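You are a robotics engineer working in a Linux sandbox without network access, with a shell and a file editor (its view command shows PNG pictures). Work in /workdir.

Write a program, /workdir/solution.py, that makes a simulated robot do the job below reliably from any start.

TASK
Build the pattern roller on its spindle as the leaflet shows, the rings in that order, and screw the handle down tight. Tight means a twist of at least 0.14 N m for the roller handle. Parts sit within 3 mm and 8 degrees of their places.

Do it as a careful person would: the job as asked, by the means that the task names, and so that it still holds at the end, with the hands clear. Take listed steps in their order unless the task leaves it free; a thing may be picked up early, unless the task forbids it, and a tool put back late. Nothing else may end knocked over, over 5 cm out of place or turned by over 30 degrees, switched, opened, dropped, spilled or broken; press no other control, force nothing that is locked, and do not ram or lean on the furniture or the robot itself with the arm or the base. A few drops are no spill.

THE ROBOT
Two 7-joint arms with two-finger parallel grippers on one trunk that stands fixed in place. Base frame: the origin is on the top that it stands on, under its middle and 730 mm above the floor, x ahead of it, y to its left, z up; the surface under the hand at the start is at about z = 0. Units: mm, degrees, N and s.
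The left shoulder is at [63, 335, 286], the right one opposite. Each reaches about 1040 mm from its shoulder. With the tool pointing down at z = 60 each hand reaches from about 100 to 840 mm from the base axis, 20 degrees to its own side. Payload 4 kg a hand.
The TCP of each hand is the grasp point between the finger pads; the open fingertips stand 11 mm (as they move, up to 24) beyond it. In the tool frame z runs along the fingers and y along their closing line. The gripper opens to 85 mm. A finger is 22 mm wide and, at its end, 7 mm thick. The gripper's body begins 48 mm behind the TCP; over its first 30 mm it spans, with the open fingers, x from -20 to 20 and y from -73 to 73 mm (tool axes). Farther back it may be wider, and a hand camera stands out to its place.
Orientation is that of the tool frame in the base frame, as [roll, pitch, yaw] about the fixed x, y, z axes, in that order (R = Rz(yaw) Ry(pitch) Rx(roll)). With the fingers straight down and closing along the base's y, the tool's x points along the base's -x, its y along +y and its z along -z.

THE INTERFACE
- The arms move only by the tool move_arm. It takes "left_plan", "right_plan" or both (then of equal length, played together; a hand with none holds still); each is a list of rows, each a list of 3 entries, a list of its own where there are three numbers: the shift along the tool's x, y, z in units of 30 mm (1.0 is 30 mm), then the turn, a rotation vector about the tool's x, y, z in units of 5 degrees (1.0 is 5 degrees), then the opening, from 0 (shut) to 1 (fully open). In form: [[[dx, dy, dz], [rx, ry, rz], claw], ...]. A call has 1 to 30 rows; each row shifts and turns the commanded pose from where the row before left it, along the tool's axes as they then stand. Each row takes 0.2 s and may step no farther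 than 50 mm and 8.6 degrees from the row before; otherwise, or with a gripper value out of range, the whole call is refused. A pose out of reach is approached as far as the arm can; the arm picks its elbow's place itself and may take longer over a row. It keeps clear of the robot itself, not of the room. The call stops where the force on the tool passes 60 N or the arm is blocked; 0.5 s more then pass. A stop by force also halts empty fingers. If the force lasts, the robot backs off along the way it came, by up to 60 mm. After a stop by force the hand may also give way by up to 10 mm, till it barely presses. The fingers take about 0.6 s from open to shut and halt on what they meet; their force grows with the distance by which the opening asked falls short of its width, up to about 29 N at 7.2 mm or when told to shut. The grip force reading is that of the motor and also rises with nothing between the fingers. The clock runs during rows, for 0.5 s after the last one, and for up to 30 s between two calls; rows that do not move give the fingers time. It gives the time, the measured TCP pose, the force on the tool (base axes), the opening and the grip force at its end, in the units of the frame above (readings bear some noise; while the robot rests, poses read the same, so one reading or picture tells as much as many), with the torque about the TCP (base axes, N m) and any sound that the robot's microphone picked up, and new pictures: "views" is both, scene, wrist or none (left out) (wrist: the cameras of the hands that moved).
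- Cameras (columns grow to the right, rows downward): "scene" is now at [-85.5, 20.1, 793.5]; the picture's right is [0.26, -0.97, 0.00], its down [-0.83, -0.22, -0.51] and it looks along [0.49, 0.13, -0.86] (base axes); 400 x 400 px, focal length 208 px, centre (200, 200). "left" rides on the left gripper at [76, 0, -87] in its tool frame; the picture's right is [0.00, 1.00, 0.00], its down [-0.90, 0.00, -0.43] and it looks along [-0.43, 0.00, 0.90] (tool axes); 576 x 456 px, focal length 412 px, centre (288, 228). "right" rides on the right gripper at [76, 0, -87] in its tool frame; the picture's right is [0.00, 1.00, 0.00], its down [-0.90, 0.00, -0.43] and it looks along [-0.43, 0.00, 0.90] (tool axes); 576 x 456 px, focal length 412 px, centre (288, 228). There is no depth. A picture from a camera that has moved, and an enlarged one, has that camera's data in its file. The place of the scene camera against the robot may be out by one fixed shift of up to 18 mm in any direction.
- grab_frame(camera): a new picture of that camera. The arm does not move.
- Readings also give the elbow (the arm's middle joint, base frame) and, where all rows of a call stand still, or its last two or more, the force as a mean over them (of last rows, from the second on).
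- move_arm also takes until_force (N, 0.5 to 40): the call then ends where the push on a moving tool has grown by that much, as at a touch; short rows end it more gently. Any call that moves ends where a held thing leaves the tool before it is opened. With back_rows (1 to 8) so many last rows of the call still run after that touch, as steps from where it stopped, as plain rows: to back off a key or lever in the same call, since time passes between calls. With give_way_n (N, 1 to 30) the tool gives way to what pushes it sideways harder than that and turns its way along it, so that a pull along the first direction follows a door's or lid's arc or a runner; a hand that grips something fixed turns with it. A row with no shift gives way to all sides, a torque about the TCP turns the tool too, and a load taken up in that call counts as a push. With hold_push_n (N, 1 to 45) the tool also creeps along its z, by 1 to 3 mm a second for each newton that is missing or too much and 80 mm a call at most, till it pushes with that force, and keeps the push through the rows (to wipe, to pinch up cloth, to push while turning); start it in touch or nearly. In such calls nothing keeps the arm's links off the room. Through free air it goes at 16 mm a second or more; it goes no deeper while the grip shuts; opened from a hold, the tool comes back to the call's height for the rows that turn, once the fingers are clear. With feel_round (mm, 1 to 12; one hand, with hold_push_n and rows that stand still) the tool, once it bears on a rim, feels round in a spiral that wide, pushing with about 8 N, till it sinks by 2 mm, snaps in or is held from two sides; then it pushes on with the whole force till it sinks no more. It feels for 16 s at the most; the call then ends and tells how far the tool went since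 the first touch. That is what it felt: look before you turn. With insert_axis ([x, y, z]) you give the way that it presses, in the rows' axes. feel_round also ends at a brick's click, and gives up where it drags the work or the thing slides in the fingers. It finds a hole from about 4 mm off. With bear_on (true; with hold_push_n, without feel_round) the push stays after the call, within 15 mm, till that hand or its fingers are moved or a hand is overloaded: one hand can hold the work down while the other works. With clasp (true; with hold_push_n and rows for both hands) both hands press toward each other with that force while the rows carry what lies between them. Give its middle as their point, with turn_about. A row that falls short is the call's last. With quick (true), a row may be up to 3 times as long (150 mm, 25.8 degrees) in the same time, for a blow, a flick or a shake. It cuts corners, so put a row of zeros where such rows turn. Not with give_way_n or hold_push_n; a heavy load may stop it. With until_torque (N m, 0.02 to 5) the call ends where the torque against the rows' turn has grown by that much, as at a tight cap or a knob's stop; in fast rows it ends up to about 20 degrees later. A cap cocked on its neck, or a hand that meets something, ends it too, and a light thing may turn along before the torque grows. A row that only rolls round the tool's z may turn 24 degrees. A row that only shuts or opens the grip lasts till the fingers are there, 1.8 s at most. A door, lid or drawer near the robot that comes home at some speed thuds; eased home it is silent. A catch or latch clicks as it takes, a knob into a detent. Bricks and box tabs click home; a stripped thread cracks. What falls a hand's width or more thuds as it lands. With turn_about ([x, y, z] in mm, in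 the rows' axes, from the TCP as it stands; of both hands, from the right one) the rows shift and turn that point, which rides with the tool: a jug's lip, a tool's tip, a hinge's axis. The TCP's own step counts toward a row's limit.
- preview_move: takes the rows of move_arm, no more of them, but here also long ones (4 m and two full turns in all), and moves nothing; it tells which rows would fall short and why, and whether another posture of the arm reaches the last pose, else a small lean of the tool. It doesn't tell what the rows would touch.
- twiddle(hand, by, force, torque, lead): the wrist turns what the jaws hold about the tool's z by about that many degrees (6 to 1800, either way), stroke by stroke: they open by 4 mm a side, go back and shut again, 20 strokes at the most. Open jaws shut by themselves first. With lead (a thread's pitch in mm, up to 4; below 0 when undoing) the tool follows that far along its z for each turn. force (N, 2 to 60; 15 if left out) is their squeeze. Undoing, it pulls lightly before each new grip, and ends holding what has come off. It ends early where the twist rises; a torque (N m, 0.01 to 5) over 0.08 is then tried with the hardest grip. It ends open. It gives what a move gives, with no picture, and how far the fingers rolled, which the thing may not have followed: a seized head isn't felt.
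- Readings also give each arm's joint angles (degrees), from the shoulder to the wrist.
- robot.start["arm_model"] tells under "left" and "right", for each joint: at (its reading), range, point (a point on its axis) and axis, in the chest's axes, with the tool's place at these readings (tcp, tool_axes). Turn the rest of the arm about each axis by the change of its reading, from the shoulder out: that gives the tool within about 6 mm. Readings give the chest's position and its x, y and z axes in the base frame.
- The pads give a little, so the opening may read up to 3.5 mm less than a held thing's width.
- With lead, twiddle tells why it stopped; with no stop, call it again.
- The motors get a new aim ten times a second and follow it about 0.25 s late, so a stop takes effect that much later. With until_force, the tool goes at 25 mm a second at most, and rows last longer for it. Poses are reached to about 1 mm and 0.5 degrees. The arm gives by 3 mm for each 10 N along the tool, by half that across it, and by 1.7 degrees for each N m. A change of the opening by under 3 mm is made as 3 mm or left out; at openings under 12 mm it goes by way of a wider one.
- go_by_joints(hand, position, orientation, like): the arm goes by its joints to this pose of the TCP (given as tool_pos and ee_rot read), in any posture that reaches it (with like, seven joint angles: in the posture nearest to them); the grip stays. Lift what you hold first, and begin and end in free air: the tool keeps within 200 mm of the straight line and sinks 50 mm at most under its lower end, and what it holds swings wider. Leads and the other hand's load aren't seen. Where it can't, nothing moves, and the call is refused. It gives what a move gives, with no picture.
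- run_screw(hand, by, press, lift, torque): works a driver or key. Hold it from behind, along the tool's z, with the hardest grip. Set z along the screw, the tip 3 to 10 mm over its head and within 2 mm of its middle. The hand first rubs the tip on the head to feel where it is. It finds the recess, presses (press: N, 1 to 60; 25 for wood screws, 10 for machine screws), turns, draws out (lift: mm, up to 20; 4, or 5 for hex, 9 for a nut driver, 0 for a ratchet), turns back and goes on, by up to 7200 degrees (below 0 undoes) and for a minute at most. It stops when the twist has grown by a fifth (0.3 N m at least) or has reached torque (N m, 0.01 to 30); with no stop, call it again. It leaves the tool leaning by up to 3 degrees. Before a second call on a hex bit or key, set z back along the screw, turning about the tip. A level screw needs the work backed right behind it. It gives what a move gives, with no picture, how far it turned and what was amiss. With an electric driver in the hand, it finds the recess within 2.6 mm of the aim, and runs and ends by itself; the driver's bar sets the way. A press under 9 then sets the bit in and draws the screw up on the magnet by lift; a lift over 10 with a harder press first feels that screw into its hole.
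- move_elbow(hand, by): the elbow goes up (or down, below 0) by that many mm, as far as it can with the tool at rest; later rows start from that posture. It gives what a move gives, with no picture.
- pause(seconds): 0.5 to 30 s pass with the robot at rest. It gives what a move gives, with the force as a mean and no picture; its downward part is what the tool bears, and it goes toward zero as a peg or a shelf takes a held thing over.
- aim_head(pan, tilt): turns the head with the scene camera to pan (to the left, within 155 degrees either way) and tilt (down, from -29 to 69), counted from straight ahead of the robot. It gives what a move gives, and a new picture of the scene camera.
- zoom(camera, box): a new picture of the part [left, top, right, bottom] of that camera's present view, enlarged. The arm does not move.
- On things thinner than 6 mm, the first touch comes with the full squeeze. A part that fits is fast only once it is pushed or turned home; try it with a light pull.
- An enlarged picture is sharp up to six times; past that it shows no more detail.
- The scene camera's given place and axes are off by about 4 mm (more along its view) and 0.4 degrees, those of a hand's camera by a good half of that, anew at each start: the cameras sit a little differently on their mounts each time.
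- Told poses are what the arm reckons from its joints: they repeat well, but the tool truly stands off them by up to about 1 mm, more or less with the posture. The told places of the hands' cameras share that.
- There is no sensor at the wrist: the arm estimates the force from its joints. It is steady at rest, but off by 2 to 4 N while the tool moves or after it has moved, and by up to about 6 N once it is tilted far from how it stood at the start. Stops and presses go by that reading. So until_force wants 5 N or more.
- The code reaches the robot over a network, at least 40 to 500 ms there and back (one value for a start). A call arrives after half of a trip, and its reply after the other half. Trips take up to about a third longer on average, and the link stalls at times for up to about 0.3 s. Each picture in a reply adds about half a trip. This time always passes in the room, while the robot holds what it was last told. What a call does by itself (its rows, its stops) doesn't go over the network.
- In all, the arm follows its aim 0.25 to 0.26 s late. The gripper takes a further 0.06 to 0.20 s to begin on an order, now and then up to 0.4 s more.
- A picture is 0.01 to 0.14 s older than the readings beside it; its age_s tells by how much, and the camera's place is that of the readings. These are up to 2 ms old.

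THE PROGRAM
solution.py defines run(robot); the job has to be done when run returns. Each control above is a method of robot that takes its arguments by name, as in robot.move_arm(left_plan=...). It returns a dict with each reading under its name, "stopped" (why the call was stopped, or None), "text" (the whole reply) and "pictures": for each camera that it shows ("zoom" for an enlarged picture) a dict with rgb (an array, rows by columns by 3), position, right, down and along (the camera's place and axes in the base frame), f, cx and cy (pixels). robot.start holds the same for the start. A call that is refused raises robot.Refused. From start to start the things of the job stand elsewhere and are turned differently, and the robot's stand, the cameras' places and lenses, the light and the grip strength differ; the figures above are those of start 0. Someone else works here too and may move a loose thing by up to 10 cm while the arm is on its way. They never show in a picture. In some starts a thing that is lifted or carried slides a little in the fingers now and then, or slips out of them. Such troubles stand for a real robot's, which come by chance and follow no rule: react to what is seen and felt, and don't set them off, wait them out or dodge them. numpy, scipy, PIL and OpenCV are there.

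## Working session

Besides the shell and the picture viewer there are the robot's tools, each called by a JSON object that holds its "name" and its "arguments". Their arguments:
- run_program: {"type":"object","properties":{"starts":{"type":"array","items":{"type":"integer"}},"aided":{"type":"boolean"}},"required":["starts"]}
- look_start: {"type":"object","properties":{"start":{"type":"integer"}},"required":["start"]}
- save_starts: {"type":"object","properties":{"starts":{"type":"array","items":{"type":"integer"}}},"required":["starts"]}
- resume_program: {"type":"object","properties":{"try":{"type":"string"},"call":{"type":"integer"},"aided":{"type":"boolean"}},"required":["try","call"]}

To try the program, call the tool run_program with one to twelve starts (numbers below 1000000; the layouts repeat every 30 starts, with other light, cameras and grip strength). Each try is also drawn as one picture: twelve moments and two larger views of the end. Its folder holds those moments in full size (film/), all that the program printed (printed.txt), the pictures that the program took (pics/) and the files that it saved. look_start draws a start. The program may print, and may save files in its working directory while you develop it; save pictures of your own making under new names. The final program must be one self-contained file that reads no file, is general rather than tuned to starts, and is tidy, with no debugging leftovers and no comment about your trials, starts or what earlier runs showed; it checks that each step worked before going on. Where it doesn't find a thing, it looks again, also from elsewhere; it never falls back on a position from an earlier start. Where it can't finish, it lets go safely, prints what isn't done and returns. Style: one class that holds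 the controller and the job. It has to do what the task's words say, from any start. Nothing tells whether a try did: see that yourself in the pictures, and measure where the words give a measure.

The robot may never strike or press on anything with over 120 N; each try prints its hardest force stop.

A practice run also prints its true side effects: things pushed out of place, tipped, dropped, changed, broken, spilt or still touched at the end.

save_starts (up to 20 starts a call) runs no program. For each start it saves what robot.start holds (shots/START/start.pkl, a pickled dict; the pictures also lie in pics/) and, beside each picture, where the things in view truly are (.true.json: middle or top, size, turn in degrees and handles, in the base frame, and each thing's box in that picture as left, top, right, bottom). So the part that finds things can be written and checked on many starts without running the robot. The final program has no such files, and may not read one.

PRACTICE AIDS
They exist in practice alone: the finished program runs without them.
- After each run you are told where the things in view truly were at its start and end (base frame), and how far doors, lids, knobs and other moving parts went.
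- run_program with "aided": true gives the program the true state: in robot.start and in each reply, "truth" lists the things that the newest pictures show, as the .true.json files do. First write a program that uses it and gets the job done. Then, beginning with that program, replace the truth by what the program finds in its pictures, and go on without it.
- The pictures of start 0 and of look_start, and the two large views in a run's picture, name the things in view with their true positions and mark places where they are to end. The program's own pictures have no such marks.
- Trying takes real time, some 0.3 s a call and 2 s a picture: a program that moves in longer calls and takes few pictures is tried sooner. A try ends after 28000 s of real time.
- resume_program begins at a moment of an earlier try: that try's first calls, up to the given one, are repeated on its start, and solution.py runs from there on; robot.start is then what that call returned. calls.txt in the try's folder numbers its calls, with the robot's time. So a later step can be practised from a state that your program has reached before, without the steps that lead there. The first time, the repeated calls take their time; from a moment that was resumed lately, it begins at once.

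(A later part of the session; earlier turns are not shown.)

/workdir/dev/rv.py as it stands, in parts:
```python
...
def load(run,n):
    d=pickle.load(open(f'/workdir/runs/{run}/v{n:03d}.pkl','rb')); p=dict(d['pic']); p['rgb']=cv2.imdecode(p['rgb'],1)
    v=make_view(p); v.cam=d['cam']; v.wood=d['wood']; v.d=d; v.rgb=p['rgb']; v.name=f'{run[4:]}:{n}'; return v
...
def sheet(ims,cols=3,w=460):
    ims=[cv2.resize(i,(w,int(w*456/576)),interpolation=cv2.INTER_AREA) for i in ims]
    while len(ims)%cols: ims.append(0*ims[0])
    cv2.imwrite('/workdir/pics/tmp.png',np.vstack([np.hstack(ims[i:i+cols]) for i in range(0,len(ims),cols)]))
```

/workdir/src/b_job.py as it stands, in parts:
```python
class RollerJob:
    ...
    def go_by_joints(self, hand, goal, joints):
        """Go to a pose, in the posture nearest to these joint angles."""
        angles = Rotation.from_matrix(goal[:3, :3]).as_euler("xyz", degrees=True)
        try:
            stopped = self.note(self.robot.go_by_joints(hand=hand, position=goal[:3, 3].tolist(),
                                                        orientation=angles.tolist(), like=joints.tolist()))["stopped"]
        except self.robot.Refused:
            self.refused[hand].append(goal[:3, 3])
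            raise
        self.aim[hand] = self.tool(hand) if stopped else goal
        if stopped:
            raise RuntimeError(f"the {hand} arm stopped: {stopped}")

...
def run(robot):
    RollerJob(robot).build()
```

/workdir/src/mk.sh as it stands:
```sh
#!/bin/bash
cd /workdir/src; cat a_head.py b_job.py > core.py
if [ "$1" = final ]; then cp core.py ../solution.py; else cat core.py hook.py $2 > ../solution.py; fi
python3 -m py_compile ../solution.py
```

```bash
cd /workdir && sed -n '/#### step 1 /,/#### step 2 /p' runs/037_start165/log.txt | cut -c1-210; grep -n -B8 -A8 "out of reach" runs/037_start165/log.txt | cut -c1-210 | head -50
```

```text
  72.4 #### step 1 blue guide ring call 31
  87.1   fit locate [14, 15] 0.76 [342.73 204.25  18.19] lean 1.6 truth blue g d=[-0.27 -0.75  1.19] tilt 0 yaw -90.0
  87.1   fit locate [14, 15] 0.76 [342.73 204.26  18.23] lean 1.5 truth blue g d=[-0.27 -0.74  1.23] tilt 0 yaw -90.0
  87.1   colour 0.91
  87.1   colour 0.91
  87.1 inspect left blue guide ring [342.88 200.42] (array([342.85, 204.15,  17.02,  -0.02,  -0.02,   0.  ]), 'lean 0.0', 'truth blue g d=[-0.15 -0.85  0.02] tilt 0 yaw -90.0')
  87.1 plan_grasp blue guide ring left [342.85 204.16  32.83 179.97   0.    50.  ] 58.0 72.0 part in tool [  0.     0.    15.82 180.     0.    50.  ] room [ 5.17 18.89]
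  93.2   fit grasp [16] 0.82 [342.8  204.67  17.39  -0.71   0.77  -0.01] shift [-0.06  0.52  0.38] 
  96.1 guarded err [ 0.51 -0.07 -0.61] z 32.6 F [0.3, 1.4, 0.7] gap 72.5
  97.4 grip 46.0 tq -0.15 err [ 0.31 -0.27  0.49] z 33.7 F [-0.4, 0.1, 2.0] gap 57.6
 104.7   fit in_hand [17] 0.72 [316.39  46.75 284.73] lean 0.6 truth blue g d=[ 0.39 -0.25 -0.27] tilt 1 yaw 180.0
 104.7 in_hand [  0.75   0.03  16.49 179.47  -0.65  50.6 ]
 104.7   fit track_spindle [18] 0.57 [343.11  24.71   0.  ] lean 0.1 
 104.7 plan_threading [342.39  25.41  21.48 179.79  -0.88 -38.97] 159
 107.3 align miss [0.11 0.09 0.12] [0.11 0.22 0.13] [0.3, 0.2, -0.4]
 109.2 lower 28.0 False [342.5  26.1 222.2] err [ 0.02  0.37 -0.36] z 222.2 F [-0.1, 0.8, 1.0] gap 57.6
 114.1 align miss [0.11 0.19 0.22] [0.11 0.22 0.13] [-0.7, -0.6, -1.4]
 116.9 lower 42.2 False [342.   25.5 180.5] err [-0.57  0.17  0.28] z 180.5 F [-1.4, 0.2, 1.2] gap 57.6
 118.2 grip 68.0 tq 0.14 err [-0.47  0.07  0.38] z 180.6 F [-1.5, 0.3, 1.6] gap 68.9
 120.4   fit on_spindle [19] 0.64 [342.89  24.72  98.57] lean 6.7 truth blue g d=[-0.11 -0.28 -0.43] tilt 7 yaw -180.0
 120.4   colour 0.85
 120.4 !! add_ring RuntimeError('it is not seated on the stack') 
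 123.2 grip 85 tq 0.0 err [-0.47  0.28 -0.3 ] z 309.7 F [-1.8, 0.8, -1.1] gap 85.2
 124.2 free left
 125.8   fit on_spindle [21] 0.64 [342.59  24.49  98.89] lean 6.9 truth blue g d=[-0.41 -0.51 -0.11] tilt 7 yaw -180.0
 125.8   colour 0.85
 125.8 plan_grasp blue guide ring left [ 341.54   15.12  112.17 -174.3    34.96  -86.48] 58.0 72.0 part in tool [ -0.    -0.    16.29 150.     0.   -90.  ] room [77.61  8.67]
 134.1   fit grasp [22] 0.72 [342.9   24.86  98.87   5.49  -5.09   0.21] shift [ 0.32  0.37 -0.02] 
 136.9 guarded err [-0.36  0.61 -0.16] z 112.0 F [1.8, 0.7, 2.0] gap 72.5
 138.3 grip 46.0 tq -0.11 err [-0.36  0.51 -0.16] z 112.0 F [2.3, 0.6, 2.0] gap 58.1
 141.8   fit in_hand [23] 0.66 [343.59  18.68 305.12] lean 0.9 truth blue g d=[ 0.59 -0.32  0.12] tilt 1 yaw -180.0
 141.8 in_hand [ -0.37  -0.76  16.51 150.48  -1.1  -91.07]
 141.8   fit track_spindle [24] 0.37 [343.01  24.44   0.  ] lean 0.1 
 141.8   fit track_spindle [24] 0.37 [343.01  24.44   0.  ] lean 0.1 
 141.8 !! thread RuntimeError('the spindle is not where it was') left
 150.2 lower 25.0 False [332.1 194.5  34.3] err [-0.13 -0.15 -0.43] z 34.3 F [-0.4, -0.6, 2.3] gap 58.1
 151.6 grip 72.0 tq -0.07 err [-0.13 -0.15 -0.43] z 34.3 F [-0.2, -0.6, 1.8] gap 72.5
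 153.7 set_down [331.9 194.5 310.  180.   29.3 -45.2]
 153.7 free left
 166.1   fit find_board [26, 27] 0.48 [343.49  24.88   0.    -0.    -0.     0.1 ] shift [-0.51 -1.12  0.  ] 
 166.1 survey [343.49  24.88   0.    -0.    -0.     0.1 ] [532. 314.   0.   0.   0.   0.]
 174.9   fit on_spindle [28] 0.23 [343.05  25.39 194.14] lean 32.1 
 174.9   colour 0.00
 187.3   fit locate [30, 31] 0.71 [326.32 200.21  19.75] lean 0.5 truth blue g d=[ 0.32 -0.79  2.75] tilt 0 yaw -135.0
 187.3   fit locate [30, 31] 0.71 [326.33 200.21  19.78] lean 0.6 truth blue g d=[ 0.33 -0.79  2.78] tilt 0 yaw -135.0
 187.3   colour 0.90
 187.3   colour 0.90
 187.3 inspect left blue guide ring [326.38 198.01] (array([326.26, 199.78,  17.02,  -0.03,   0.02,  -0.  ]), 'lean 0.0', 'truth blue g d=[ 0.26 -1.22  0.02] tilt 0 yaw -135.0')
 187.3 plan_grasp blue guide ring left [ 326.27  199.78   32.83 -179.97    0.01  130.  ] 58.0 72.0 part in tool [  0.     0.    15.82 180.     0.   130.  ] room [ 5.17 23.16]
 193.6   fit grasp [32] 0.81 [326.05 200.44  17.33  -0.82  -0.48   0.  ] shift [-0.21  0.67  0.31] 
 196.5 guarded err [-0.16  0.05 -0.54] z 32.6 F [0.6, 0.3, 1.3] gap 72.5
 197.9 grip 46.0 tq -0.02 err [-0.26  0.05 -0.34] z 32.8 F [0.6, 0.1, 1.7] gap 57.6
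 205.3   fit in_hand [33] 0.72 [316.31   1.84 284.49] lean 0.1 truth blue g d=[ 0.31 -0.16 -0.51] tilt 1 yaw 136.0
 205.3 in_hand [ -0.02   0.36  15.91 179.26  -0.05  85.5 ]
 205.3   fit track_spindle [34] 0.62 [342.79  24.25   0.  ] lean 0.1 
 205.3 plan_threading [342.62  24.64  20.91 179.93  -0.75  -4.21] 160
 214.7 align miss [-0.52  0.36  0.69] [-0.03 -0.05  0.29] [0.0, 0.0, -0.5]
 216.7 lower 28.0 False [342.3  24.5 222.5] err [-0.11 -0.33  0.14] z 222.5 F [0.1, -0.6, 0.6] gap 57.6
 221.5 align miss [-0.32 -0.24 -0.21] [-0.03 -0.05  0.29] [-0.2, -0.4, -1.3]
 224.2 lower 40.8 False [343.   24.7 180.4] err [ 0.05  0.24 -0.21] z 180.4 F [-0.3, 0.4, 0.5] gap 57.6
 225.6 grip 68.0 tq -0.07 err [ 0.15  0.24 -0.11] z 180.5 F [-0.2, 0.3, 1.1] gap 68.4
 227.7   fit on_spindle [35] 0.66 [342.32  24.05  96.45] lean 0.9 truth blue g d=[-0.68 -0.95  0.45] tilt 0 yaw 90.0
 227.7   colour 0.83
 227.7 add_ring ==== done blue guide ring
 227.7 #### step 2 leaf pattern ring call 135
194- 466.8 in_hand [  -0.47    0.09   16.7   167.68  -14.98 -139.68]
195- 466.8   fit track_spindle [76] 0.63 [343.04  24.92   0.  ] lean 0.0 
196- 466.8 plan_threading [ 347.66   28.7    23.1  -179.96   19.33   38.61] 161.5
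197- 475.9 align miss [-0.66 -0.1   0.1 ] [-0.11  0.13  0.1 ] [-0.1, 1.0, -3.2]
198- 475.9 $$$$ inject 5 [-1.  1.  1.] 4 -9
199- 478.0 grip 52.0 tq 0.01 err [ 0.19 -0.23 -0.1 ] z 252.8 F [0.5, 0.7, -2.0] gap 52.8
200- 479.4 !! thread RuntimeError('injected') right
201- 482.1 grip 72.8 tq 0.01 err [ 0.19 -0.23 -0.1 ] z 252.8 F [0.5, 0.7, -2.0] gap 72.7
202: 483.3 !! move RuntimeError('the right arm stopped: out of reach') right [372.86  49.99 314.36 178.35  28.54  33.56]
203- 485.7   fit on_spindle [77] 0.67 [342.96  24.93 169.62] lean 0.7 truth daisy  d=[ 0.96 -0.07  1.62] tilt 0 yaw -89.0
204- 485.7   colour 0.86
205- 485.7 add_ring ==== done daisy pattern ring
206- 485.7 #### step 7 wave pattern ring call 321
207- 491.9   fit locate [79, 80] 0.75 [221.02 148.81  21.28] lean 1.4 truth wave p d=[ 0.02 -0.19  1.28] tilt 0 yaw -142.0
208- 491.9   fit locate [79, 80] 0.76 [221.01 148.81  21.29] lean 1.3 truth wave p d=[ 0.01 -0.19  1.29] tilt 0 yaw -142.0
209- 491.9   colour 0.88
210- 491.9   colour 0.90
```

```bash
cd /workdir && src/mk.sh final && cp solution.py dev/final_038.py && diff dev/final_034.py solution.py; awk 'length>120' solution.py | wc -l; grep -nE "open\(|pickle|truth|inject|TODO|debug" solution.py; python3 -m pyflakes solution.py 2>&1 | head -5
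```

```text
880a881,883
>         if kind in RINGS:       # a ring may also sit cocked on the end of the bar
>             guesses += [spindle @ pose(z * Z, turn(Z, swing) @ turn(Y, dip))
>                         for z, swing, dip in product((BAR_TOP, BAR_TOP + 10), range(0, 360, 45), (15, 30))]
1005c1008,1013
<         if np.linalg.norm(T[:2, 3] - self.spindle[hand][:2, 3]) > 15:
---
>         if np.linalg.norm(T[:2, 3] - self.spindle[hand][:2, 3]) < 15:
>             # Caught on the spindle, it is set straight so that it comes off without binding.
>             straight = Rotation.align_vectors([Z], [found[:3, 2] * np.sign(found[2, 2])])[0].as_matrix()
>             centre = carry(self.spindle[hand], (found[2, 3] + 4) * Z)
>             self.move(hand, pose(centre, straight) @ pose(-found[:3, 3]) @ goal)
>         else:
0
python3.13: No module named pyflakes
```

{"name": "run_program", "arguments": {"starts": [1065,1066,1067,1068,1069,1070,1071,1072,1073,1074,1075,1076]}}

```text
start 1065: the program ran to its end; ended at 869 s after 493 calls; force stops 0; side effects: none; picture: runs/038_start1065/film.png
truly, at the start (base frame, mm): blue guide ring middle [239.0, -143.0, 17.0], turned 77.0 degrees; leaf pattern ring middle [243.0, 231.0, 20.0], turned -126.0 degrees; daisy pattern ring middle [199.0, -41.0, 18.0], turned -82.0 degrees; wave pattern ring middle [221.0, 149.0, 20.0], turned -142.0 degrees; leaf pattern ring middle [443.0, 20.0, 20.0], turned 133.0 degrees; daisy pattern ring middle [395.0, 122.0, 20.0], turned -110.0 degrees; wave pattern ring middle [353.0, -93.0, 20.0], turned -107.0 degrees; blue guide ring middle [343.0, 205.0, 17.0], turned -90.0 degrees; brass collar middle [482.0, 132.0, 17.0], turned -35.0 degrees; roller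 handle middle [221.0, 21.0, 24.0], turned 161.0 degrees; roller spindle middle [343.0, 25.0, 121.0], turned -90.0 degrees; green guide ring middle [433.0, 205.0, 17.0], turned -90.0 degrees; green guide ring middle [433.0, -155.0, 17.0], turned -90.0 degrees; pattern roller leaflet middle [625.0, 314.0, 133.0], turned -91.0 degrees; pattern roller ware board middle [343.0, 25.0, 34.0], turned -90.0 degrees
truly, at the end (base frame, mm): blue guide ring middle [343.0, 25.0, 196.0], turned 177.0 degrees; leaf pattern ring middle [343.0, 25.0, 153.0], turned 178.0 degrees; daisy pattern ring middle [343.0, 25.0, 168.0], turned -92.0 degrees; wave pattern ring middle [343.0, 25.0, 183.0], turned 88.0 degrees; leaf pattern ring middle [343.0, 25.0, 108.0], turned 92.0 degrees; daisy pattern ring middle [343.0, 25.0, 123.0], turned -179.0 degrees; wave pattern ring middle [343.0, 25.0, 138.0], turned -91.0 degrees; blue guide ring middle [343.0, 25.0, 96.0], turned -177.0 degrees; brass collar middle [344.0, 25.0, 206.0], turned -99.0 degrees; roller handle middle [343.0, 25.0, 245.0], turned -87.0 degrees; black tray middle [238.0, -725.0, 15.0], turned -90.0 degrees
The roller is built and its handle is tight.

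start 1066: the program ran to its end; ended at 860 s after 498 calls; force stops 0; side effects: none; picture: runs/038_start1066/film.png
truly, at the start (base frame, mm): blue guide ring middle [166.0, -96.0, 17.0], turned -90.0 degrees; leaf pattern ring middle [395.0, 50.0, 20.0], turned 40.0 degrees; daisy pattern ring middle [143.0, 154.0, 16.0], turned 128.0 degrees; wave pattern ring middle [216.0, 56.0, 20.0], turned 124.0 degrees; leaf pattern ring middle [383.0, 173.0, 20.0], turned -87.0 degrees; daisy pattern ring middle [244.0, 226.0, 20.0], turned -37.0 degrees; wave pattern ring middle [308.0, -136.0, 20.0], turned 78.0 degrees; blue guide ring middle [390.0, 354.0, 5.0], turned 92.0 degrees; brass collar middle [160.0, 286.0, 17.0], turned -126.0 degrees; roller handle middle [399.0, 118.0, 24.0], turned -162.0 degrees; roller spindle middle [293.0, 75.0, 121.0], turned -90.0 degrees; green guide ring middle [383.0, -105.0, 17.0], turned -90.0 degrees; pattern roller ware board middle [293.0, 75.0, 34.0], turned -90.0 degrees; green guide ring middle [383.0, 255.0, 17.0], turned -90.0 degrees
truly, at the end (base frame, mm): blue guide ring middle [293.0, 75.0, 96.0], turned 1.0 degrees; leaf pattern ring middle [293.0, 75.0, 108.0], turned 1.0 degrees; daisy pattern ring middle [293.0, 75.0, 168.0], turned 93.0 degrees; wave pattern ring middle [293.0, 75.0, 138.0], turned 1.0 degrees; leaf pattern ring middle [293.0, 75.0, 153.0], turned -87.0 degrees; daisy pattern ring middle [293.0, 75.0, 123.0], turned -86.0 degrees; wave pattern ring middle [293.0, 75.0, 183.0], turned 180.0 degrees; blue guide ring middle [293.0, 75.0, 196.0], turned -1.0 degrees; brass collar middle [293.0, 74.0, 206.0], turned -130.0 degrees; roller handle middle [293.0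, 75.0, 245.0], turned -48.0 degrees; black tray middle [188.0, -675.0, 15.0], turned -90.0 degrees; blue peg stamp middle [338.0, -715.0, 31.0], turned -90.0 degrees; stout former middle [378.0, -603.0, 21.0], turned -90.0 degrees; red peg stamp middle [338.0, -770.0, 31.0], turned -90.0 degrees; slim former middle [378.0, -646.0, 15.0], turned -90.0 degrees; green peg stamp middle [393.0, -715.0, 31.0], turned -90.0 degrees
leaf pattern ring: it has been moved
brass collar: it found no way there; nothing moved
The roller is built and its handle is tight.

start 1067: the program ran to its end; ended at 783 s after 499 calls; force stops 0; side effects: none; picture: runs/038_start1067/film.png
truly, at the start (base frame, mm): blue guide ring middle [218.0, -69.0, 17.0], turned -117.0 degrees; leaf pattern ring middle [478.0, 86.0, 20.0], turned -128.0 degrees; daisy pattern ring middle [285.0, 48.0, 20.0], turned -5.0 degrees; wave pattern ring middle [258.0, 331.0, 20.0], turned 131.0 degrees; leaf pattern ring middle [204.0, 149.0, 20.0], turned -147.0 degrees; daisy pattern ring middle [279.0, 225.0, 20.0], turned 24.0 degrees; wave pattern ring middle [358.0, -89.0, 20.0], turned -126.0 degrees; blue guide ring middle [343.0, 305.0, 17.0], turned -90.0 degrees; brass collar middle [407.0, 192.0, 17.0], turned -44.0 degrees; roller handle middle [480.0, 204.0, 24.0], turned -14.0 degrees; green guide ring middle [433.0, -55.0, 17.0], turned -90.0 degrees; roller spindle middle [343.0, 125.0, 121.0], turned -90.0 degrees; green guide ring middle [433.0, 305.0, 17.0], turned -90.0 degrees; pattern roller ware board middle [343.0, 125.0, 34.0], turned -90.0 degrees; pattern roller leaflet middle [628.0, 395.0, 133.0], turned -90.0 degrees
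truly, at the end (base frame, mm): blue guide ring middle [343.0, 125.0, 196.0], turned -4.0 degrees; leaf pattern ring middle [343.0, 125.0, 153.0], turned 178.0 degrees; daisy pattern ring middle [342.0, 125.0, 123.0], turned -91.0 degrees; wave pattern ring middle [343.0, 125.0, 183.0], turned 87.0 degrees; leaf pattern ring middle [342.0, 125.0, 108.0], turned 179.0 degrees; daisy pattern ring middle [343.0, 125.0, 168.0], turned -93.0 degrees; wave pattern ring middle [343.0, 125.0, 138.0], turned -2.0 degrees; blue guide ring middle [343.0, 125.0, 96.0], turned -179.0 degrees; brass collar middle [343.0, 125.0, 206.0], turned -129.0 degrees; roller handle middle [343.0, 125.0, 245.0], turned -73.0 degrees; black tray middle [238.0, -625.0, 15.0], turned -90.0 degrees; blue peg stamp middle [388.0, -665.0, 31.0], turned -90.0 degrees; red peg stamp middle [388.0, -720.0, 31.0], turned -90.0 degrees
The roller is built and its handle is tight.

start 1068: the program ran to its end; ended at 701 s after 441 calls; force stops 0; side effects: none; picture: runs/038_start1068/film.png
truly, at the start (base frame, mm): blue guide ring middle [272.0, -124.0, 17.0], turned 152.0 degrees; leaf pattern ring middle [141.0, 110.0, 15.0], turned 1.0 degrees; daisy pattern ring middle [221.0, 32.0, 20.0], turned 26.0 degrees; wave pattern ring middle [200.0, 200.0, 20.0], turned 170.0 degrees; leaf pattern ring middle [314.0, -44.0, 20.0], turned 77.0 degrees; daisy pattern ring middle [322.0, 161.0, 20.0], turned 151.0 degrees; wave pattern ring middle [419.0, -23.0, 20.0], turned 92.0 degrees; blue guide ring middle [278.0, 394.0, 5.0], turned 120.0 degrees; brass collar middle [421.0, 126.0, 17.0], turned -49.0 degrees; roller handle middle [157.0, 51.0, 24.0], turned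 -158.0 degrees; pattern roller leaflet middle [571.0, 366.0, 133.0], turned -91.0 degrees; green guide ring middle [383.0, 255.0, 17.0], turned -90.0 degrees; roller spindle middle [293.0, 75.0, 121.0], turned -90.0 degrees; green guide ring middle [383.0, -105.0, 17.0], turned -90.0 degrees; pattern roller ware board middle [293.0, 75.0, 34.0], turned -90.0 degrees
truly, at the end (base frame, mm): blue guide ring middle [294.0, 76.0, 96.0], turned -90.0 degrees; leaf pattern ring middle [293.0, 76.0, 153.0], turned -89.0 degrees; daisy pattern ring middle [293.0, 76.0, 123.0], turned -90.0 degrees; wave pattern ring middle [293.0, 76.0, 138.0], turned 90.0 degrees; leaf pattern ring middle [293.0, 76.0, 108.0], turned -180.0 degrees; daisy pattern ring middle [293.0, 75.0, 168.0], turned -179.0 degrees; wave pattern ring middle [294.0, 76.0, 183.0], turned -179.0 degrees; blue guide ring middle [294.0, 76.0, 196.0], turned 0.0 degrees; brass collar middle [294.0, 76.0, 206.0], turned -131.0 degrees; roller handle middle [293.0, 75.0, 245.0], turned -36.0 degrees; black tray middle [188.0, -675.0, 15.0], turned -90.0 degrees; blue peg stamp middle [338.0, -715.0, 31.0], turned -90.0 degrees; stout former middle [378.0, -603.0, 21.0], turned -90.0 degrees; red peg stamp middle [338.0, -770.0, 31.0], turned -90.0 degrees; slim former middle [378.0, -646.0, 15.0], turned -90.0 degrees; green peg stamp middle [393.0, -715.0, 31.0], turned -90.0 degrees
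The roller is built and its handle is tight.

start 1069: the program ran to its end; ended at 797 s after 473 calls; force stops 0; side effects: none; picture: runs/038_start1069/film.png
truly, at the start (base frame, mm): blue guide ring middle [222.0, 110.0, 17.0], turned 169.0 degrees; leaf pattern ring middle [218.0, 315.0, 20.0], turned 33.0 degrees; daisy pattern ring middle [435.0, 131.0, 20.0], turned -134.0 degrees; wave pattern ring middle [217.0, 224.0, 20.0], turned -55.0 degrees; leaf pattern ring middle [197.0, 2.0, 17.0], turned -134.0 degrees; daisy pattern ring middle [319.0, 253.0, 20.0], turned -169.0 degrees; wave pattern ring middle [292.0, -75.0, 20.0], turned 60.0 degrees; blue guide ring middle [385.0, 420.0, 5.0], turned -134.0 degrees; brass collar middle [478.0, 28.0, 17.0], turned -38.0 degrees; roller handle middle [420.0, 55.0, 24.0], turned 13.0 degrees; roller spindle middle [343.0, 125.0, 121.0], turned -90.0 degrees; green guide ring middle [433.0, 305.0, 17.0], turned -90.0 degrees; pattern roller leaflet middle [616.0, 419.0, 133.0], turned -89.0 degrees; green guide ring middle [433.0, -55.0, 17.0], turned -90.0 degrees; pattern roller ware board middle [343.0, 125.0, 34.0], turned -90.0 degrees
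truly, at the end (base frame, mm): blue guide ring middle [343.0, 125.0, 96.0], turned 91.0 degrees; daisy pattern ring middle [343.0, 125.0, 123.0], turned -179.0 degrees; leaf pattern ring middle [343.0, 125.0, 108.0], turned 92.0 degrees; blue guide ring middle [343.0, 125.0, 196.0], turned 90.0 degrees; brass collar middle [343.0, 125.0, 206.0], turned -28.0 degrees; roller handle middle [343.0, 125.0, 245.0], turned -40.0 degrees; black tray middle [238.0, -625.0, 15.0], turned -90.0 degrees; blue peg stamp middle [388.0, -665.0, 31.0], turned -90.0 degrees; red peg stamp middle [388.0, -720.0, 31.0], turned -90.0 degrees
The roller is built and its handle is tight.

start 1070: the program ran to its end; ended at 844 s after 457 calls; force stops 0; side effects: none; picture: runs/038_start1070/film.png
truly, at the start (base frame, mm): blue guide ring middle [179.0, -289.0, 17.0], turned 87.0 degrees; leaf pattern ring middle [174.0, -194.0, 20.0], turned 111.0 degrees; daisy pattern ring middle [144.0, -109.0, 16.0], turned 137.0 degrees; wave pattern ring middle [225.0, 17.0, 20.0], turned 37.0 degrees; leaf pattern ring middle [221.0, -78.0, 20.0], turned 60.0 degrees; daisy pattern ring middle [367.0, -65.0, 20.0], turned 48.0 degrees; wave pattern ring middle [320.0, -177.0, 20.0], turned -92.0 degrees; blue guide ring middle [305.0, 74.0, 17.0], turned -79.0 degrees; brass collar middle [439.0, -156.0, 14.0], turned -90.0 degrees; roller handle middle [155.0, -36.0, 24.0], turned 180.0 degrees; stout former middle [378.0, -753.0, 21.0], turned -90.0 degrees; roller spindle middle [293.0, -75.0, 121.0], turned -90.0 degrees; former rest middle [378.0, -770.0, 6.0], turned -90.0 degrees; slim former middle [378.0, -796.0, 15.0], turned -90.0 degrees;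 green peg stamp middle [393.0, -865.0, 31.0], turned -90.0 degrees; blue peg stamp middle [338.0, -865.0, 31.0], turned -90.0 degrees
truly, at the end (base frame, mm): blue guide ring middle [293.0, -75.0, 196.0], turned 86.0 degrees; leaf pattern ring middle [293.0, -75.0, 153.0], turned 179.0 degrees; daisy pattern ring middle [293.0, -75.0, 168.0], turned 178.0 degrees; leaf pattern ring middle [293.0, -76.0, 108.0], turned -91.0 degrees; daisy pattern ring middle [293.0, -75.0, 123.0], turned 89.0 degrees; wave pattern ring middle [293.0, -75.0, 138.0], turned -1.0 degrees; blue guide ring middle [293.0, -75.0, 96.0], turned -91.0 degrees; brass collar middle [293.0, -76.0, 206.0], turned -51.0 degrees; roller handle middle [293.0, -75.0, 245.0], turned 169.0 degrees
The roller is built and its handle is tight.

start 1071: the program ran to its end; ended at 958 s after 485 calls; force stops 0; side effects: none; picture: runs/038_start1071/film.png
truly, at the start (base frame, mm): blue guide ring middle [216.0, -88.0, 17.0], turned -126.0 degrees; leaf pattern ring middle [195.0, 39.0, 16.0], turned 41.0 degrees; daisy pattern ring middle [240.0, 128.0, 20.0], turned -120.0 degrees; wave pattern ring middle [193.0, 267.0, 16.0], turned -32.0 degrees; leaf pattern ring middle [438.0, 150.0, 20.0], turned 176.0 degrees; daisy pattern ring middle [431.0, 223.0, 20.0], turned -142.0 degrees; wave pattern ring middle [307.0, -59.0, 20.0], turned 93.0 degrees; blue guide ring middle [343.0, 305.0, 17.0], turned -90.0 degrees; brass collar middle [375.0, 34.0, 17.0], turned 95.0 degrees; roller handle middle [308.0, 67.0, 24.0], turned -19.0 degrees; roller spindle middle [343.0, 125.0, 121.0], turned -90.0 degrees; pattern roller ware board middle [343.0, 125.0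, 34.0], turned -90.0 degrees; green guide ring middle [433.0, -55.0, 17.0], turned -90.0 degrees; green guide ring middle [433.0, 305.0, 17.0], turned -90.0 degrees; pattern roller leaflet middle [606.0, 360.0, 133.0], turned -87.0 degrees
truly, at the end (base frame, mm): blue guide ring middle [343.0, 125.0, 196.0], turned -3.0 degrees; leaf pattern ring middle [343.0, 125.0, 153.0], turned -1.0 degrees; daisy pattern ring middle [343.0, 125.0, 123.0], turned 1.0 degrees; wave pattern ring middle [343.0, 125.0, 183.0], turned -1.0 degrees; leaf pattern ring middle [343.0, 125.0, 108.0], turned 180.0 degrees; daisy pattern ring middle [343.0, 125.0, 168.0], turned 89.0 degrees; wave pattern ring middle [343.0, 125.0, 138.0], turned 179.0 degrees; blue guide ring middle [343.0, 125.0, 96.0], turned -179.0 degrees; brass collar middle [343.0, 124.0, 206.0], turned 111.0 degrees; roller handle middle [343.0, 125.0, 245.0], turned -154.0 degrees; black tray middle [238.0, -625.0, 15.0], turned -90.0 degrees; blue peg stamp middle [388.0, -665.0, 31.0], turned -90.0 degrees; red peg stamp middle [388.0, -720.0, 31.0], turned -90.0 degrees
The roller is built and its handle is tight.

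start 1072: the program ran to its end; ended at 950 s after 488 calls; force stops 0; side effects: none; picture: runs/038_start1072/film.png
truly, at the start (base frame, mm): blue guide ring middle [224.0, -150.0, 15.0], turned 116.0 degrees; leaf pattern ring middle [198.0, 305.0, 15.0], turned -97.0 degrees; daisy pattern ring middle [197.0, -63.0, 17.0], turned -49.0 degrees; wave pattern ring middle [248.0, 76.0, 20.0], turned -153.0 degrees; leaf pattern ring middle [472.0, 105.0, 20.0], turned -77.0 degrees; daisy pattern ring middle [329.0, -18.0, 20.0], turned -54.0 degrees; wave pattern ring middle [348.0, -154.0, 16.0], turned -108.0 degrees; blue guide ring middle [390.0, 333.0, 5.0], turned -174.0 degrees; brass collar middle [285.0, 164.0, 17.0], turned 158.0 degrees; roller handle middle [423.0, 9.0, 24.0], turned -56.0 degrees; roller spindle middle [343.0, 75.0, 121.0], turned -90.0 degrees; green guide ring middle [433.0, 255.0, 17.0], turned -90.0 degrees; pattern roller leaflet middle [621.0, 333.0, 133.0], turned -92.0 degrees; green guide ring middle [433.0, -105.0, 17.0], turned -90.0 degrees; pattern roller ware board middle [343.0, 75.0, 34.0], turned -90.0 degrees
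truly, at the end (base frame, mm): blue guide ring middle [343.0, 75.0, 196.0], turned 177.0 degrees; leaf pattern ring middle [343.0, 75.0, 153.0], turned -92.0 degrees; daisy pattern ring middle [343.0, 75.0, 168.0], turned 178.0 degrees; wave pattern ring middle [343.0, 75.0, 138.0], turned -2.0 degrees; leaf pattern ring middle [343.0, 75.0, 108.0], turned -89.0 degrees; daisy pattern ring middle [343.0, 75.0, 123.0], turned -1.0 degrees; wave pattern ring middle [343.0, 75.0, 183.0], turned -2.0 degrees; blue guide ring middle [343.0, 75.0, 96.0], turned 91.0 degrees; brass collar middle [343.0, 75.0, 206.0], turned -6.0 degrees; roller handle middle [343.0, 75.0, 245.0], turned -78.0 degrees; black tray middle [238.0, -675.0, 15.0], turned -90.0 degrees; blue peg stamp middle [388.0, -715.0, 31.0], turned -90.0 degrees
blue guide ring: it has been moved
The roller is built and its handle is tight.

start 1073: the program ran to its end; ended at 834 s after 495 calls; force stops 0; side effects: none; picture: runs/038_start1073/film.png
truly, at the start (base frame, mm): blue guide ring middle [210.0, -154.0, 14.0], turned 175.0 degrees; leaf pattern ring middle [168.0, 299.0, 18.0], turned -148.0 degrees; daisy pattern ring middle [383.0, 77.0, 20.0], turned 166.0 degrees; wave pattern ring middle [154.0, -5.0, 20.0], turned -13.0 degrees; leaf pattern ring middle [221.0, 111.0, 20.0], turned 32.0 degrees; daisy pattern ring middle [419.0, -29.0, 20.0], turned 65.0 degrees; wave pattern ring middle [293.0, -105.0, 20.0], turned -90.0 degrees; blue guide ring middle [297.0, 280.0, 17.0], turned 83.0 degrees; brass collar middle [313.0, -29.0, 17.0], turned -40.0 degrees; roller handle middle [147.0, 85.0, 23.0], turned 180.0 degrees; roller spindle middle [293.0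, 75.0, 121.0], turned -90.0 degrees; green guide ring middle [383.0, 255.0, 17.0], turned -90.0 degrees; pattern roller ware board middle [293.0, 75.0, 34.0], turned -90.0 degrees; pattern roller leaflet middle [558.0, 269.0, 133.0], turned -87.0 degrees; green guide ring middle [383.0, -105.0, 17.0], turned -90.0 degrees
truly, at the end (base frame, mm): blue guide ring middle [293.0, 75.0, 196.0], turned 176.0 degrees; leaf pattern ring middle [293.0, 75.0, 153.0], turned 88.0 degrees; daisy pattern ring middle [293.0, 75.0, 123.0], turned 178.0 degrees; wave pattern ring middle [293.0, 75.0, 138.0], turned 179.0 degrees; leaf pattern ring middle [293.0, 75.0, 108.0], turned -1.0 degrees; daisy pattern ring middle [294.0, 75.0, 168.0], turned 87.0 degrees; wave pattern ring middle [293.0, 75.0, 183.0], turned -93.0 degrees; blue guide ring middle [293.0, 75.0, 96.0], turned 91.0 degrees; brass collar middle [294.0, 74.0, 206.0], turned -38.0 degrees; roller handle middle [293.0, 75.0, 245.0], turned 167.0 degrees; black tray middle [188.0, -675.0, 15.0], turned -90.0 degrees; blue peg stamp middle [338.0, -715.0, 31.0], turned -90.0 degrees; stout former middle [378.0, -603.0, 21.0], turned -90.0 degrees; red peg stamp middle [338.0, -770.0, 31.0], turned -90.0 degrees; slim former middle [378.0, -646.0, 15.0], turned -90.0 degrees; green peg stamp middle [393.0, -715.0, 31.0], turned -90.0 degrees
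leaf pattern ring: it is not in the fingers
The roller is built and its handle is tight.

start 1074: the program ran to its end; ended at 841 s after 482 calls; force stops 0; side effects: none; picture: runs/038_start1074/film.png
truly, at the start (base frame, mm): blue guide ring middle [235.0, 44.0, 17.0], turned 74.0 degrees; leaf pattern ring middle [205.0, 212.0, 20.0], turned 36.0 degrees; daisy pattern ring middle [426.0, -69.0, 20.0], turned -43.0 degrees; wave pattern ring middle [339.0, -39.0, 20.0], turned -166.0 degrees; leaf pattern ring middle [326.0, 110.0, 20.0], turned 48.0 degrees; daisy pattern ring middle [422.0, 14.0, 20.0], turned 33.0 degrees; wave pattern ring middle [362.0, -202.0, 17.0], turned -139.0 degrees; blue guide ring middle [355.0, 330.0, 5.0], turned 0.0 degrees; brass collar middle [492.0, 50.0, 13.0], turned -175.0 degrees; roller handle middle [267.0, -166.0, 24.0], turned 171.0 degrees; roller spindle middle [343.0, 25.0, 121.0], turned -90.0 degrees; pattern roller ware board middle [343.0, 25.0, 34.0], turned -90.0 degrees; green guide ring middle [433.0, 205.0, 17.0], turned -90.0 degrees; green guide ring middle [433.0, -155.0, 17.0], turned -90.0 degrees
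truly, at the end (base frame, mm): blue guide ring middle [344.0, 25.0, 96.0], turned 0.0 degrees; leaf pattern ring middle [344.0, 25.0, 153.0], turned -92.0 degrees; daisy pattern ring middle [344.0, 24.0, 168.0], turned 88.0 degrees; wave pattern ring middle [344.0, 25.0, 138.0], turned -91.0 degrees; leaf pattern ring middle [344.0, 25.0, 108.0], turned 0.0 degrees; daisy pattern ring middle [344.0, 25.0, 123.0], turned 91.0 degrees; wave pattern ring middle [343.0, 25.0, 183.0], turned -2.0 degrees; blue guide ring middle [343.0, 25.0, 196.0], turned -93.0 degrees; brass collar middle [344.0, 25.0, 206.0], turned 121.0 degrees; roller handle middle [343.0, 25.0, 245.0], turned -73.0 degrees; black tray middle [238.0, -725.0, 15.0], turned -90.0 degrees
blue guide ring: the fingers met something on the way
The roller is built and its handle is tight.

start 1075: the program ran to its end; ended at 806 s after 489 calls; force stops 0; side effects: none; picture: runs/038_start1075/film.png
truly, at the start (base frame, mm): blue guide ring middle [199.0, -177.0, 16.0], turned 18.0 degrees; leaf pattern ring middle [306.0, 113.0, 20.0], turned 63.0 degrees; daisy pattern ring middle [224.0, -83.0, 20.0], turned 154.0 degrees; wave pattern ring middle [418.0, -1.0, 20.0], turned 91.0 degrees; leaf pattern ring middle [397.0, -72.0, 20.0], turned 33.0 degrees; daisy pattern ring middle [211.0, 11.0, 20.0], turned 177.0 degrees; wave pattern ring middle [347.0, -180.0, 20.0], turned -102.0 degrees; blue guide ring middle [347.0, 234.0, 17.0], turned 139.0 degrees; brass collar middle [418.0, 81.0, 17.0], turned 94.0 degrees; roller handle middle [289.0, -112.0, 24.0], turned -74.0 degrees; roller spindle middle [343.0, 25.0, 121.0], turned -90.0 degrees; green guide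 ring middle [433.0, 205.0, 17.0], turned -90.0 degrees; green guide ring middle [433.0, -155.0, 17.0], turned -90.0 degrees; pattern roller leaflet middle [620.0, 345.0, 133.0], turned -92.0 degrees; pattern roller ware board middle [343.0, 25.0, 34.0], turned -90.0 degrees
truly, at the end (base frame, mm): blue guide ring middle [343.0, 25.0, 196.0], turned 86.0 degrees; leaf pattern ring middle [344.0, 25.0, 108.0], turned -91.0 degrees; daisy pattern ring middle [343.0, 25.0, 168.0], turned -92.0 degrees; wave pattern ring middle [343.0, 25.0, 138.0], turned 89.0 degrees; leaf pattern ring middle [343.0, 25.0, 153.0], turned 88.0 degrees; daisy pattern ring middle [343.0, 25.0, 123.0], turned -91.0 degrees; wave pattern ring middle [343.0, 25.0, 183.0], turned -3.0 degrees; blue guide ring middle [343.0, 25.0, 96.0], turned 0.0 degrees; brass collar middle [344.0, 25.0, 206.0], turned -1.0 degrees; roller handle middle [343.0, 25.0, 245.0], turned -82.0 degrees; black tray middle [238.0, -725.0, 15.0], turned -90.0 degrees
brass collar: it is not in the fingers
setting the handle on: it is not in the fingers
The roller is built and its handle is tight.

start 1076: the program ran to its end; ended at 732 s after 456 calls; force stops 0; side effects: none; picture: runs/038_start1076/film.png
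truly, at the start (base frame, mm): blue guide ring middle [209.0, -84.0, 17.0], turned -155.0 degrees; leaf pattern ring middle [271.0, 322.0, 20.0], turned -26.0 degrees; daisy pattern ring middle [241.0, 0.0, 20.0], turned 31.0 degrees; wave pattern ring middle [287.0, 192.0, 20.0], turned 2.0 degrees; leaf pattern ring middle [235.0, 104.0, 20.0], turned -60.0 degrees; daisy pattern ring middle [383.0, 59.0, 20.0], turned 16.0 degrees; wave pattern ring middle [480.0, 158.0, 20.0], turned -93.0 degrees; blue guide ring middle [343.0, 305.0, 17.0], turned -90.0 degrees; brass collar middle [318.0, -16.0, 17.0], turned -92.0 degrees; roller handle middle [442.0, 86.0, 24.0], turned -175.0 degrees; roller spindle middle [343.0, 125.0, 121.0], turned -90.0 degrees; green guide ring middle [433.0, -55.0, 17.0], turned -90.0 degrees; pattern roller ware board middle [343.0, 125.0, 34.0], turned -90.0 degrees; green guide ring middle [433.0, 305.0, 17.0], turned -90.0 degrees
truly, at the end (base frame, mm): blue guide ring middle [343.0, 125.0, 196.0], turned -93.0 degrees; leaf pattern ring middle [343.0, 125.0, 153.0], turned 178.0 degrees; daisy pattern ring middle [343.0, 125.0, 168.0], turned 89.0 degrees; wave pattern ring middle [342.0, 125.0, 138.0], turned -92.0 degrees; leaf pattern ring middle [343.0, 125.0, 108.0], turned 90.0 degrees; daisy pattern ring middle [343.0, 125.0, 123.0], turned -1.0 degrees; wave pattern ring middle [343.0, 125.0, 183.0], turned 177.0 degrees; blue guide ring middle [342.0, 125.0, 96.0], turned 180.0 degrees; brass collar middle [342.0, 125.0, 206.0], turned -75.0 degrees; roller handle middle [343.0, 125.0, 245.0], turned -76.0 degrees; black tray middle [238.0, -625.0, 15.0], turned -90.0 degrees; blue peg stamp middle [388.0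, -665.0, 31.0], turned -90.0 degrees; red peg stamp middle [388.0, -720.0, 31.0], turned -90.0 degrees
The roller is built and its handle is tight.
```

```bash
cd /workdir; cmp solution.py dev/final_038.py && cmp solution.py runs/038_start1076/solution.py && echo identical; ls runs/038_start1069/film; ls runs/038_start1069/pics | tail -6; ls runs/038_start1074/pics | grep png | tr '\n' ' ' | cut -c1-1500; python3 - <<'E'
import cv2,glob,numpy as np
ims=[]
for s in (1069,1070):
    im=cv2.imread(f'/workdir/runs/038_start{s}/film.png'); print(im.shape); ims.append(im)
E
```

```text
identical
00_0s.png
01_37s.png
02_64s.png
03_100s.png
04_142s.png
05_182s.png
06_259s.png
07_329s.png
08_451s.png
09_625s.png
10_698s.png
11_797s.png
441_zoom.json
441_zoom.png
523_zoom.json
523_zoom.png
524_zoom.json
524_zoom.png
000_left.png 000_right.png 000_scene.png 003_left.png 004_right.png 010_zoom.png 014_zoom.png 018_zoom.png 022_zoom.png 029_zoom.png 033_zoom.png 037_zoom.png 041_zoom.png 046_right.png 047_zoom.png 049_zoom.png 055_zoom.png 063_right.png 066_right.png 067_zoom.png 069_zoom.png 074_zoom.png 085_zoom.png 086_zoom.png 101_zoom.png 103_right.png 104_zoom.png 106_zoom.png 111_zoom.png 120_zoom.png 121_zoom.png 141_zoom.png 144_right.png 145_zoom.png 147_zoom.png 151_zoom.png 160_zoom.png 161_zoom.png 179_zoom.png 183_right.png 184_zoom.png 186_zoom.png 191_zoom.png 201_zoom.png 202_zoom.png 211_zoom.png 215_right.png 216_zoom.png 218_zoom.png 221_zoom.png 231_zoom.png 232_zoom.png 251_zoom.png 253_right.png 254_zoom.png 256_zoom.png 259_zoom.png 269_zoom.png 270_zoom.png 284_zoom.png 287_right.png 288_zoom.png 290_zoom.png 295_zoom.png 304_zoom.png 305_zoom.png 323_zoom.png 327_left.png 328_zoom.png 330_zoom.png 334_zoom.png 344_zoom.png 345_zoom.png 357_zoom.png 359_left.png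 360_zoom.png 362_zoom.png 367_zoom.png 376_zoom.png 377_zoom.png 386_zoom.png 388_left.png 389_zoom.png 391_zoom.png 395_zoom.png 407_zoom.png 408_zoom.png 418_zoom.png 419_zoom.png 426_zoom.png 427_zoom.png 531_zoom.png 532_zoom.png 
(1000, 1280, 3)
(1000, 1280, 3)
```

View /workdir/runs/038_start1069/film.png

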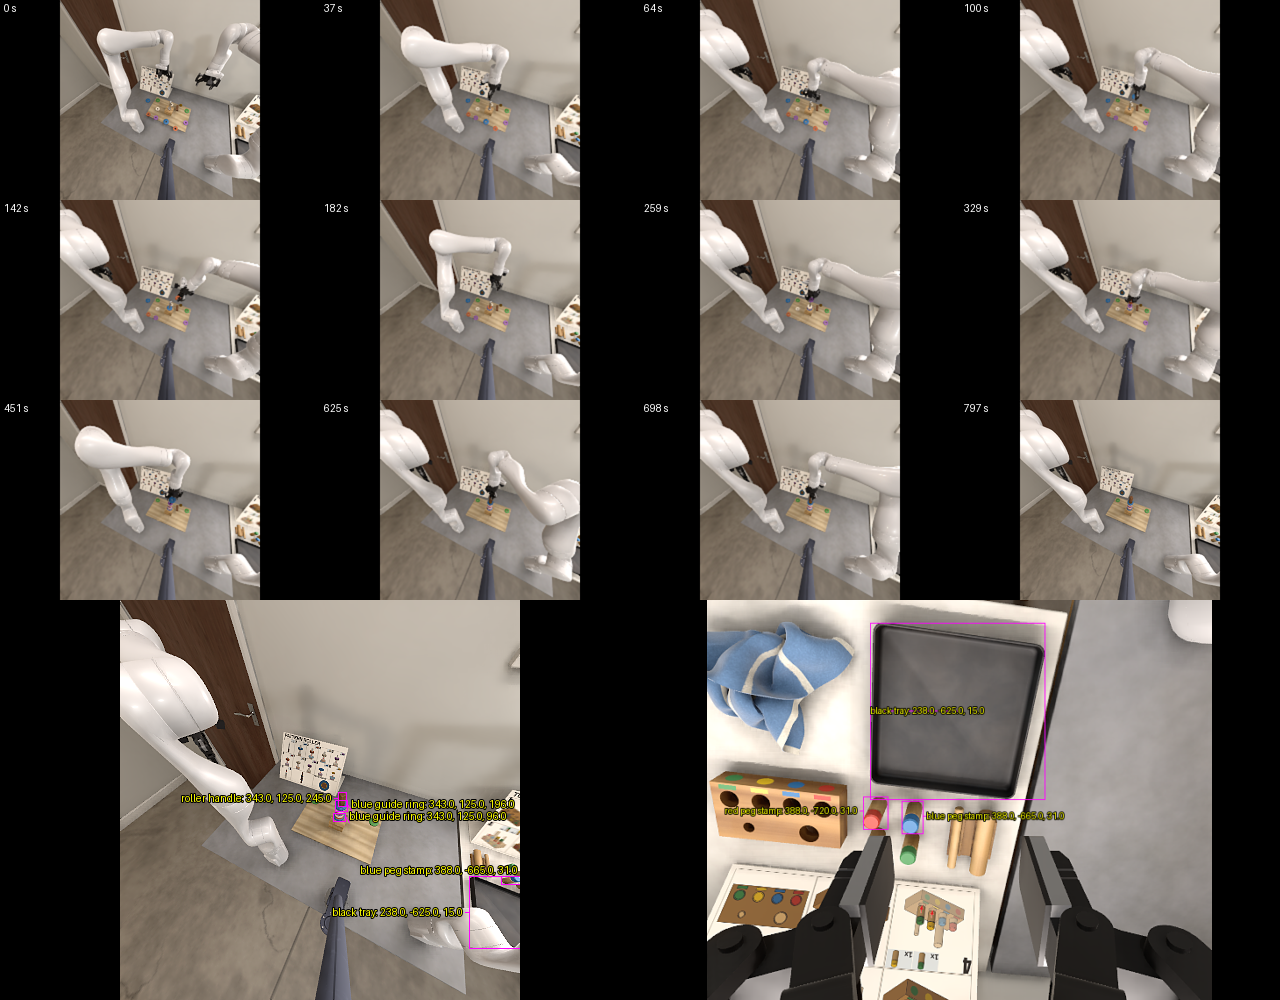

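```bash
cd /workdir/dev && cat > seq.py <<'E'
from rv import *
import json
def seatviews(run,xy):
    out=[]
    for f in sorted(glob.glob(f'/workdir/runs/{run}/pics/*zoom.png')):
        j=json.load(open(f[:-4]+'.json')); p=np.array(j['position'])
        if abs(np.linalg.norm(p[:2]-xy)-146)<5 and abs(p[2]-397)<5:
            im=cv2.imread(f); cv2.putText(im,run[-4:]+' '+f[-12:-9],(5,40),0,1.3,(0,255,255),3); out.append(im)
    return out
a=seatviews('038_start1069',(343,125)); b=seatviews('038_start1070',(293,-75)); print(len(a),len(b))
pad=lambda l:l+[0*l[0]]*(-len(l)%5)
c=[cv2.imread(f'/workdir/runs/038_start1074/pics/{n}.png') for n in ('047_zoom','055_zoom','063_right','067_zoom','074_zoom')]
sheet(pad(a)+pad(b)+c,cols=5,w=280)
E
python3 seq.py
```

```text
10 12
```

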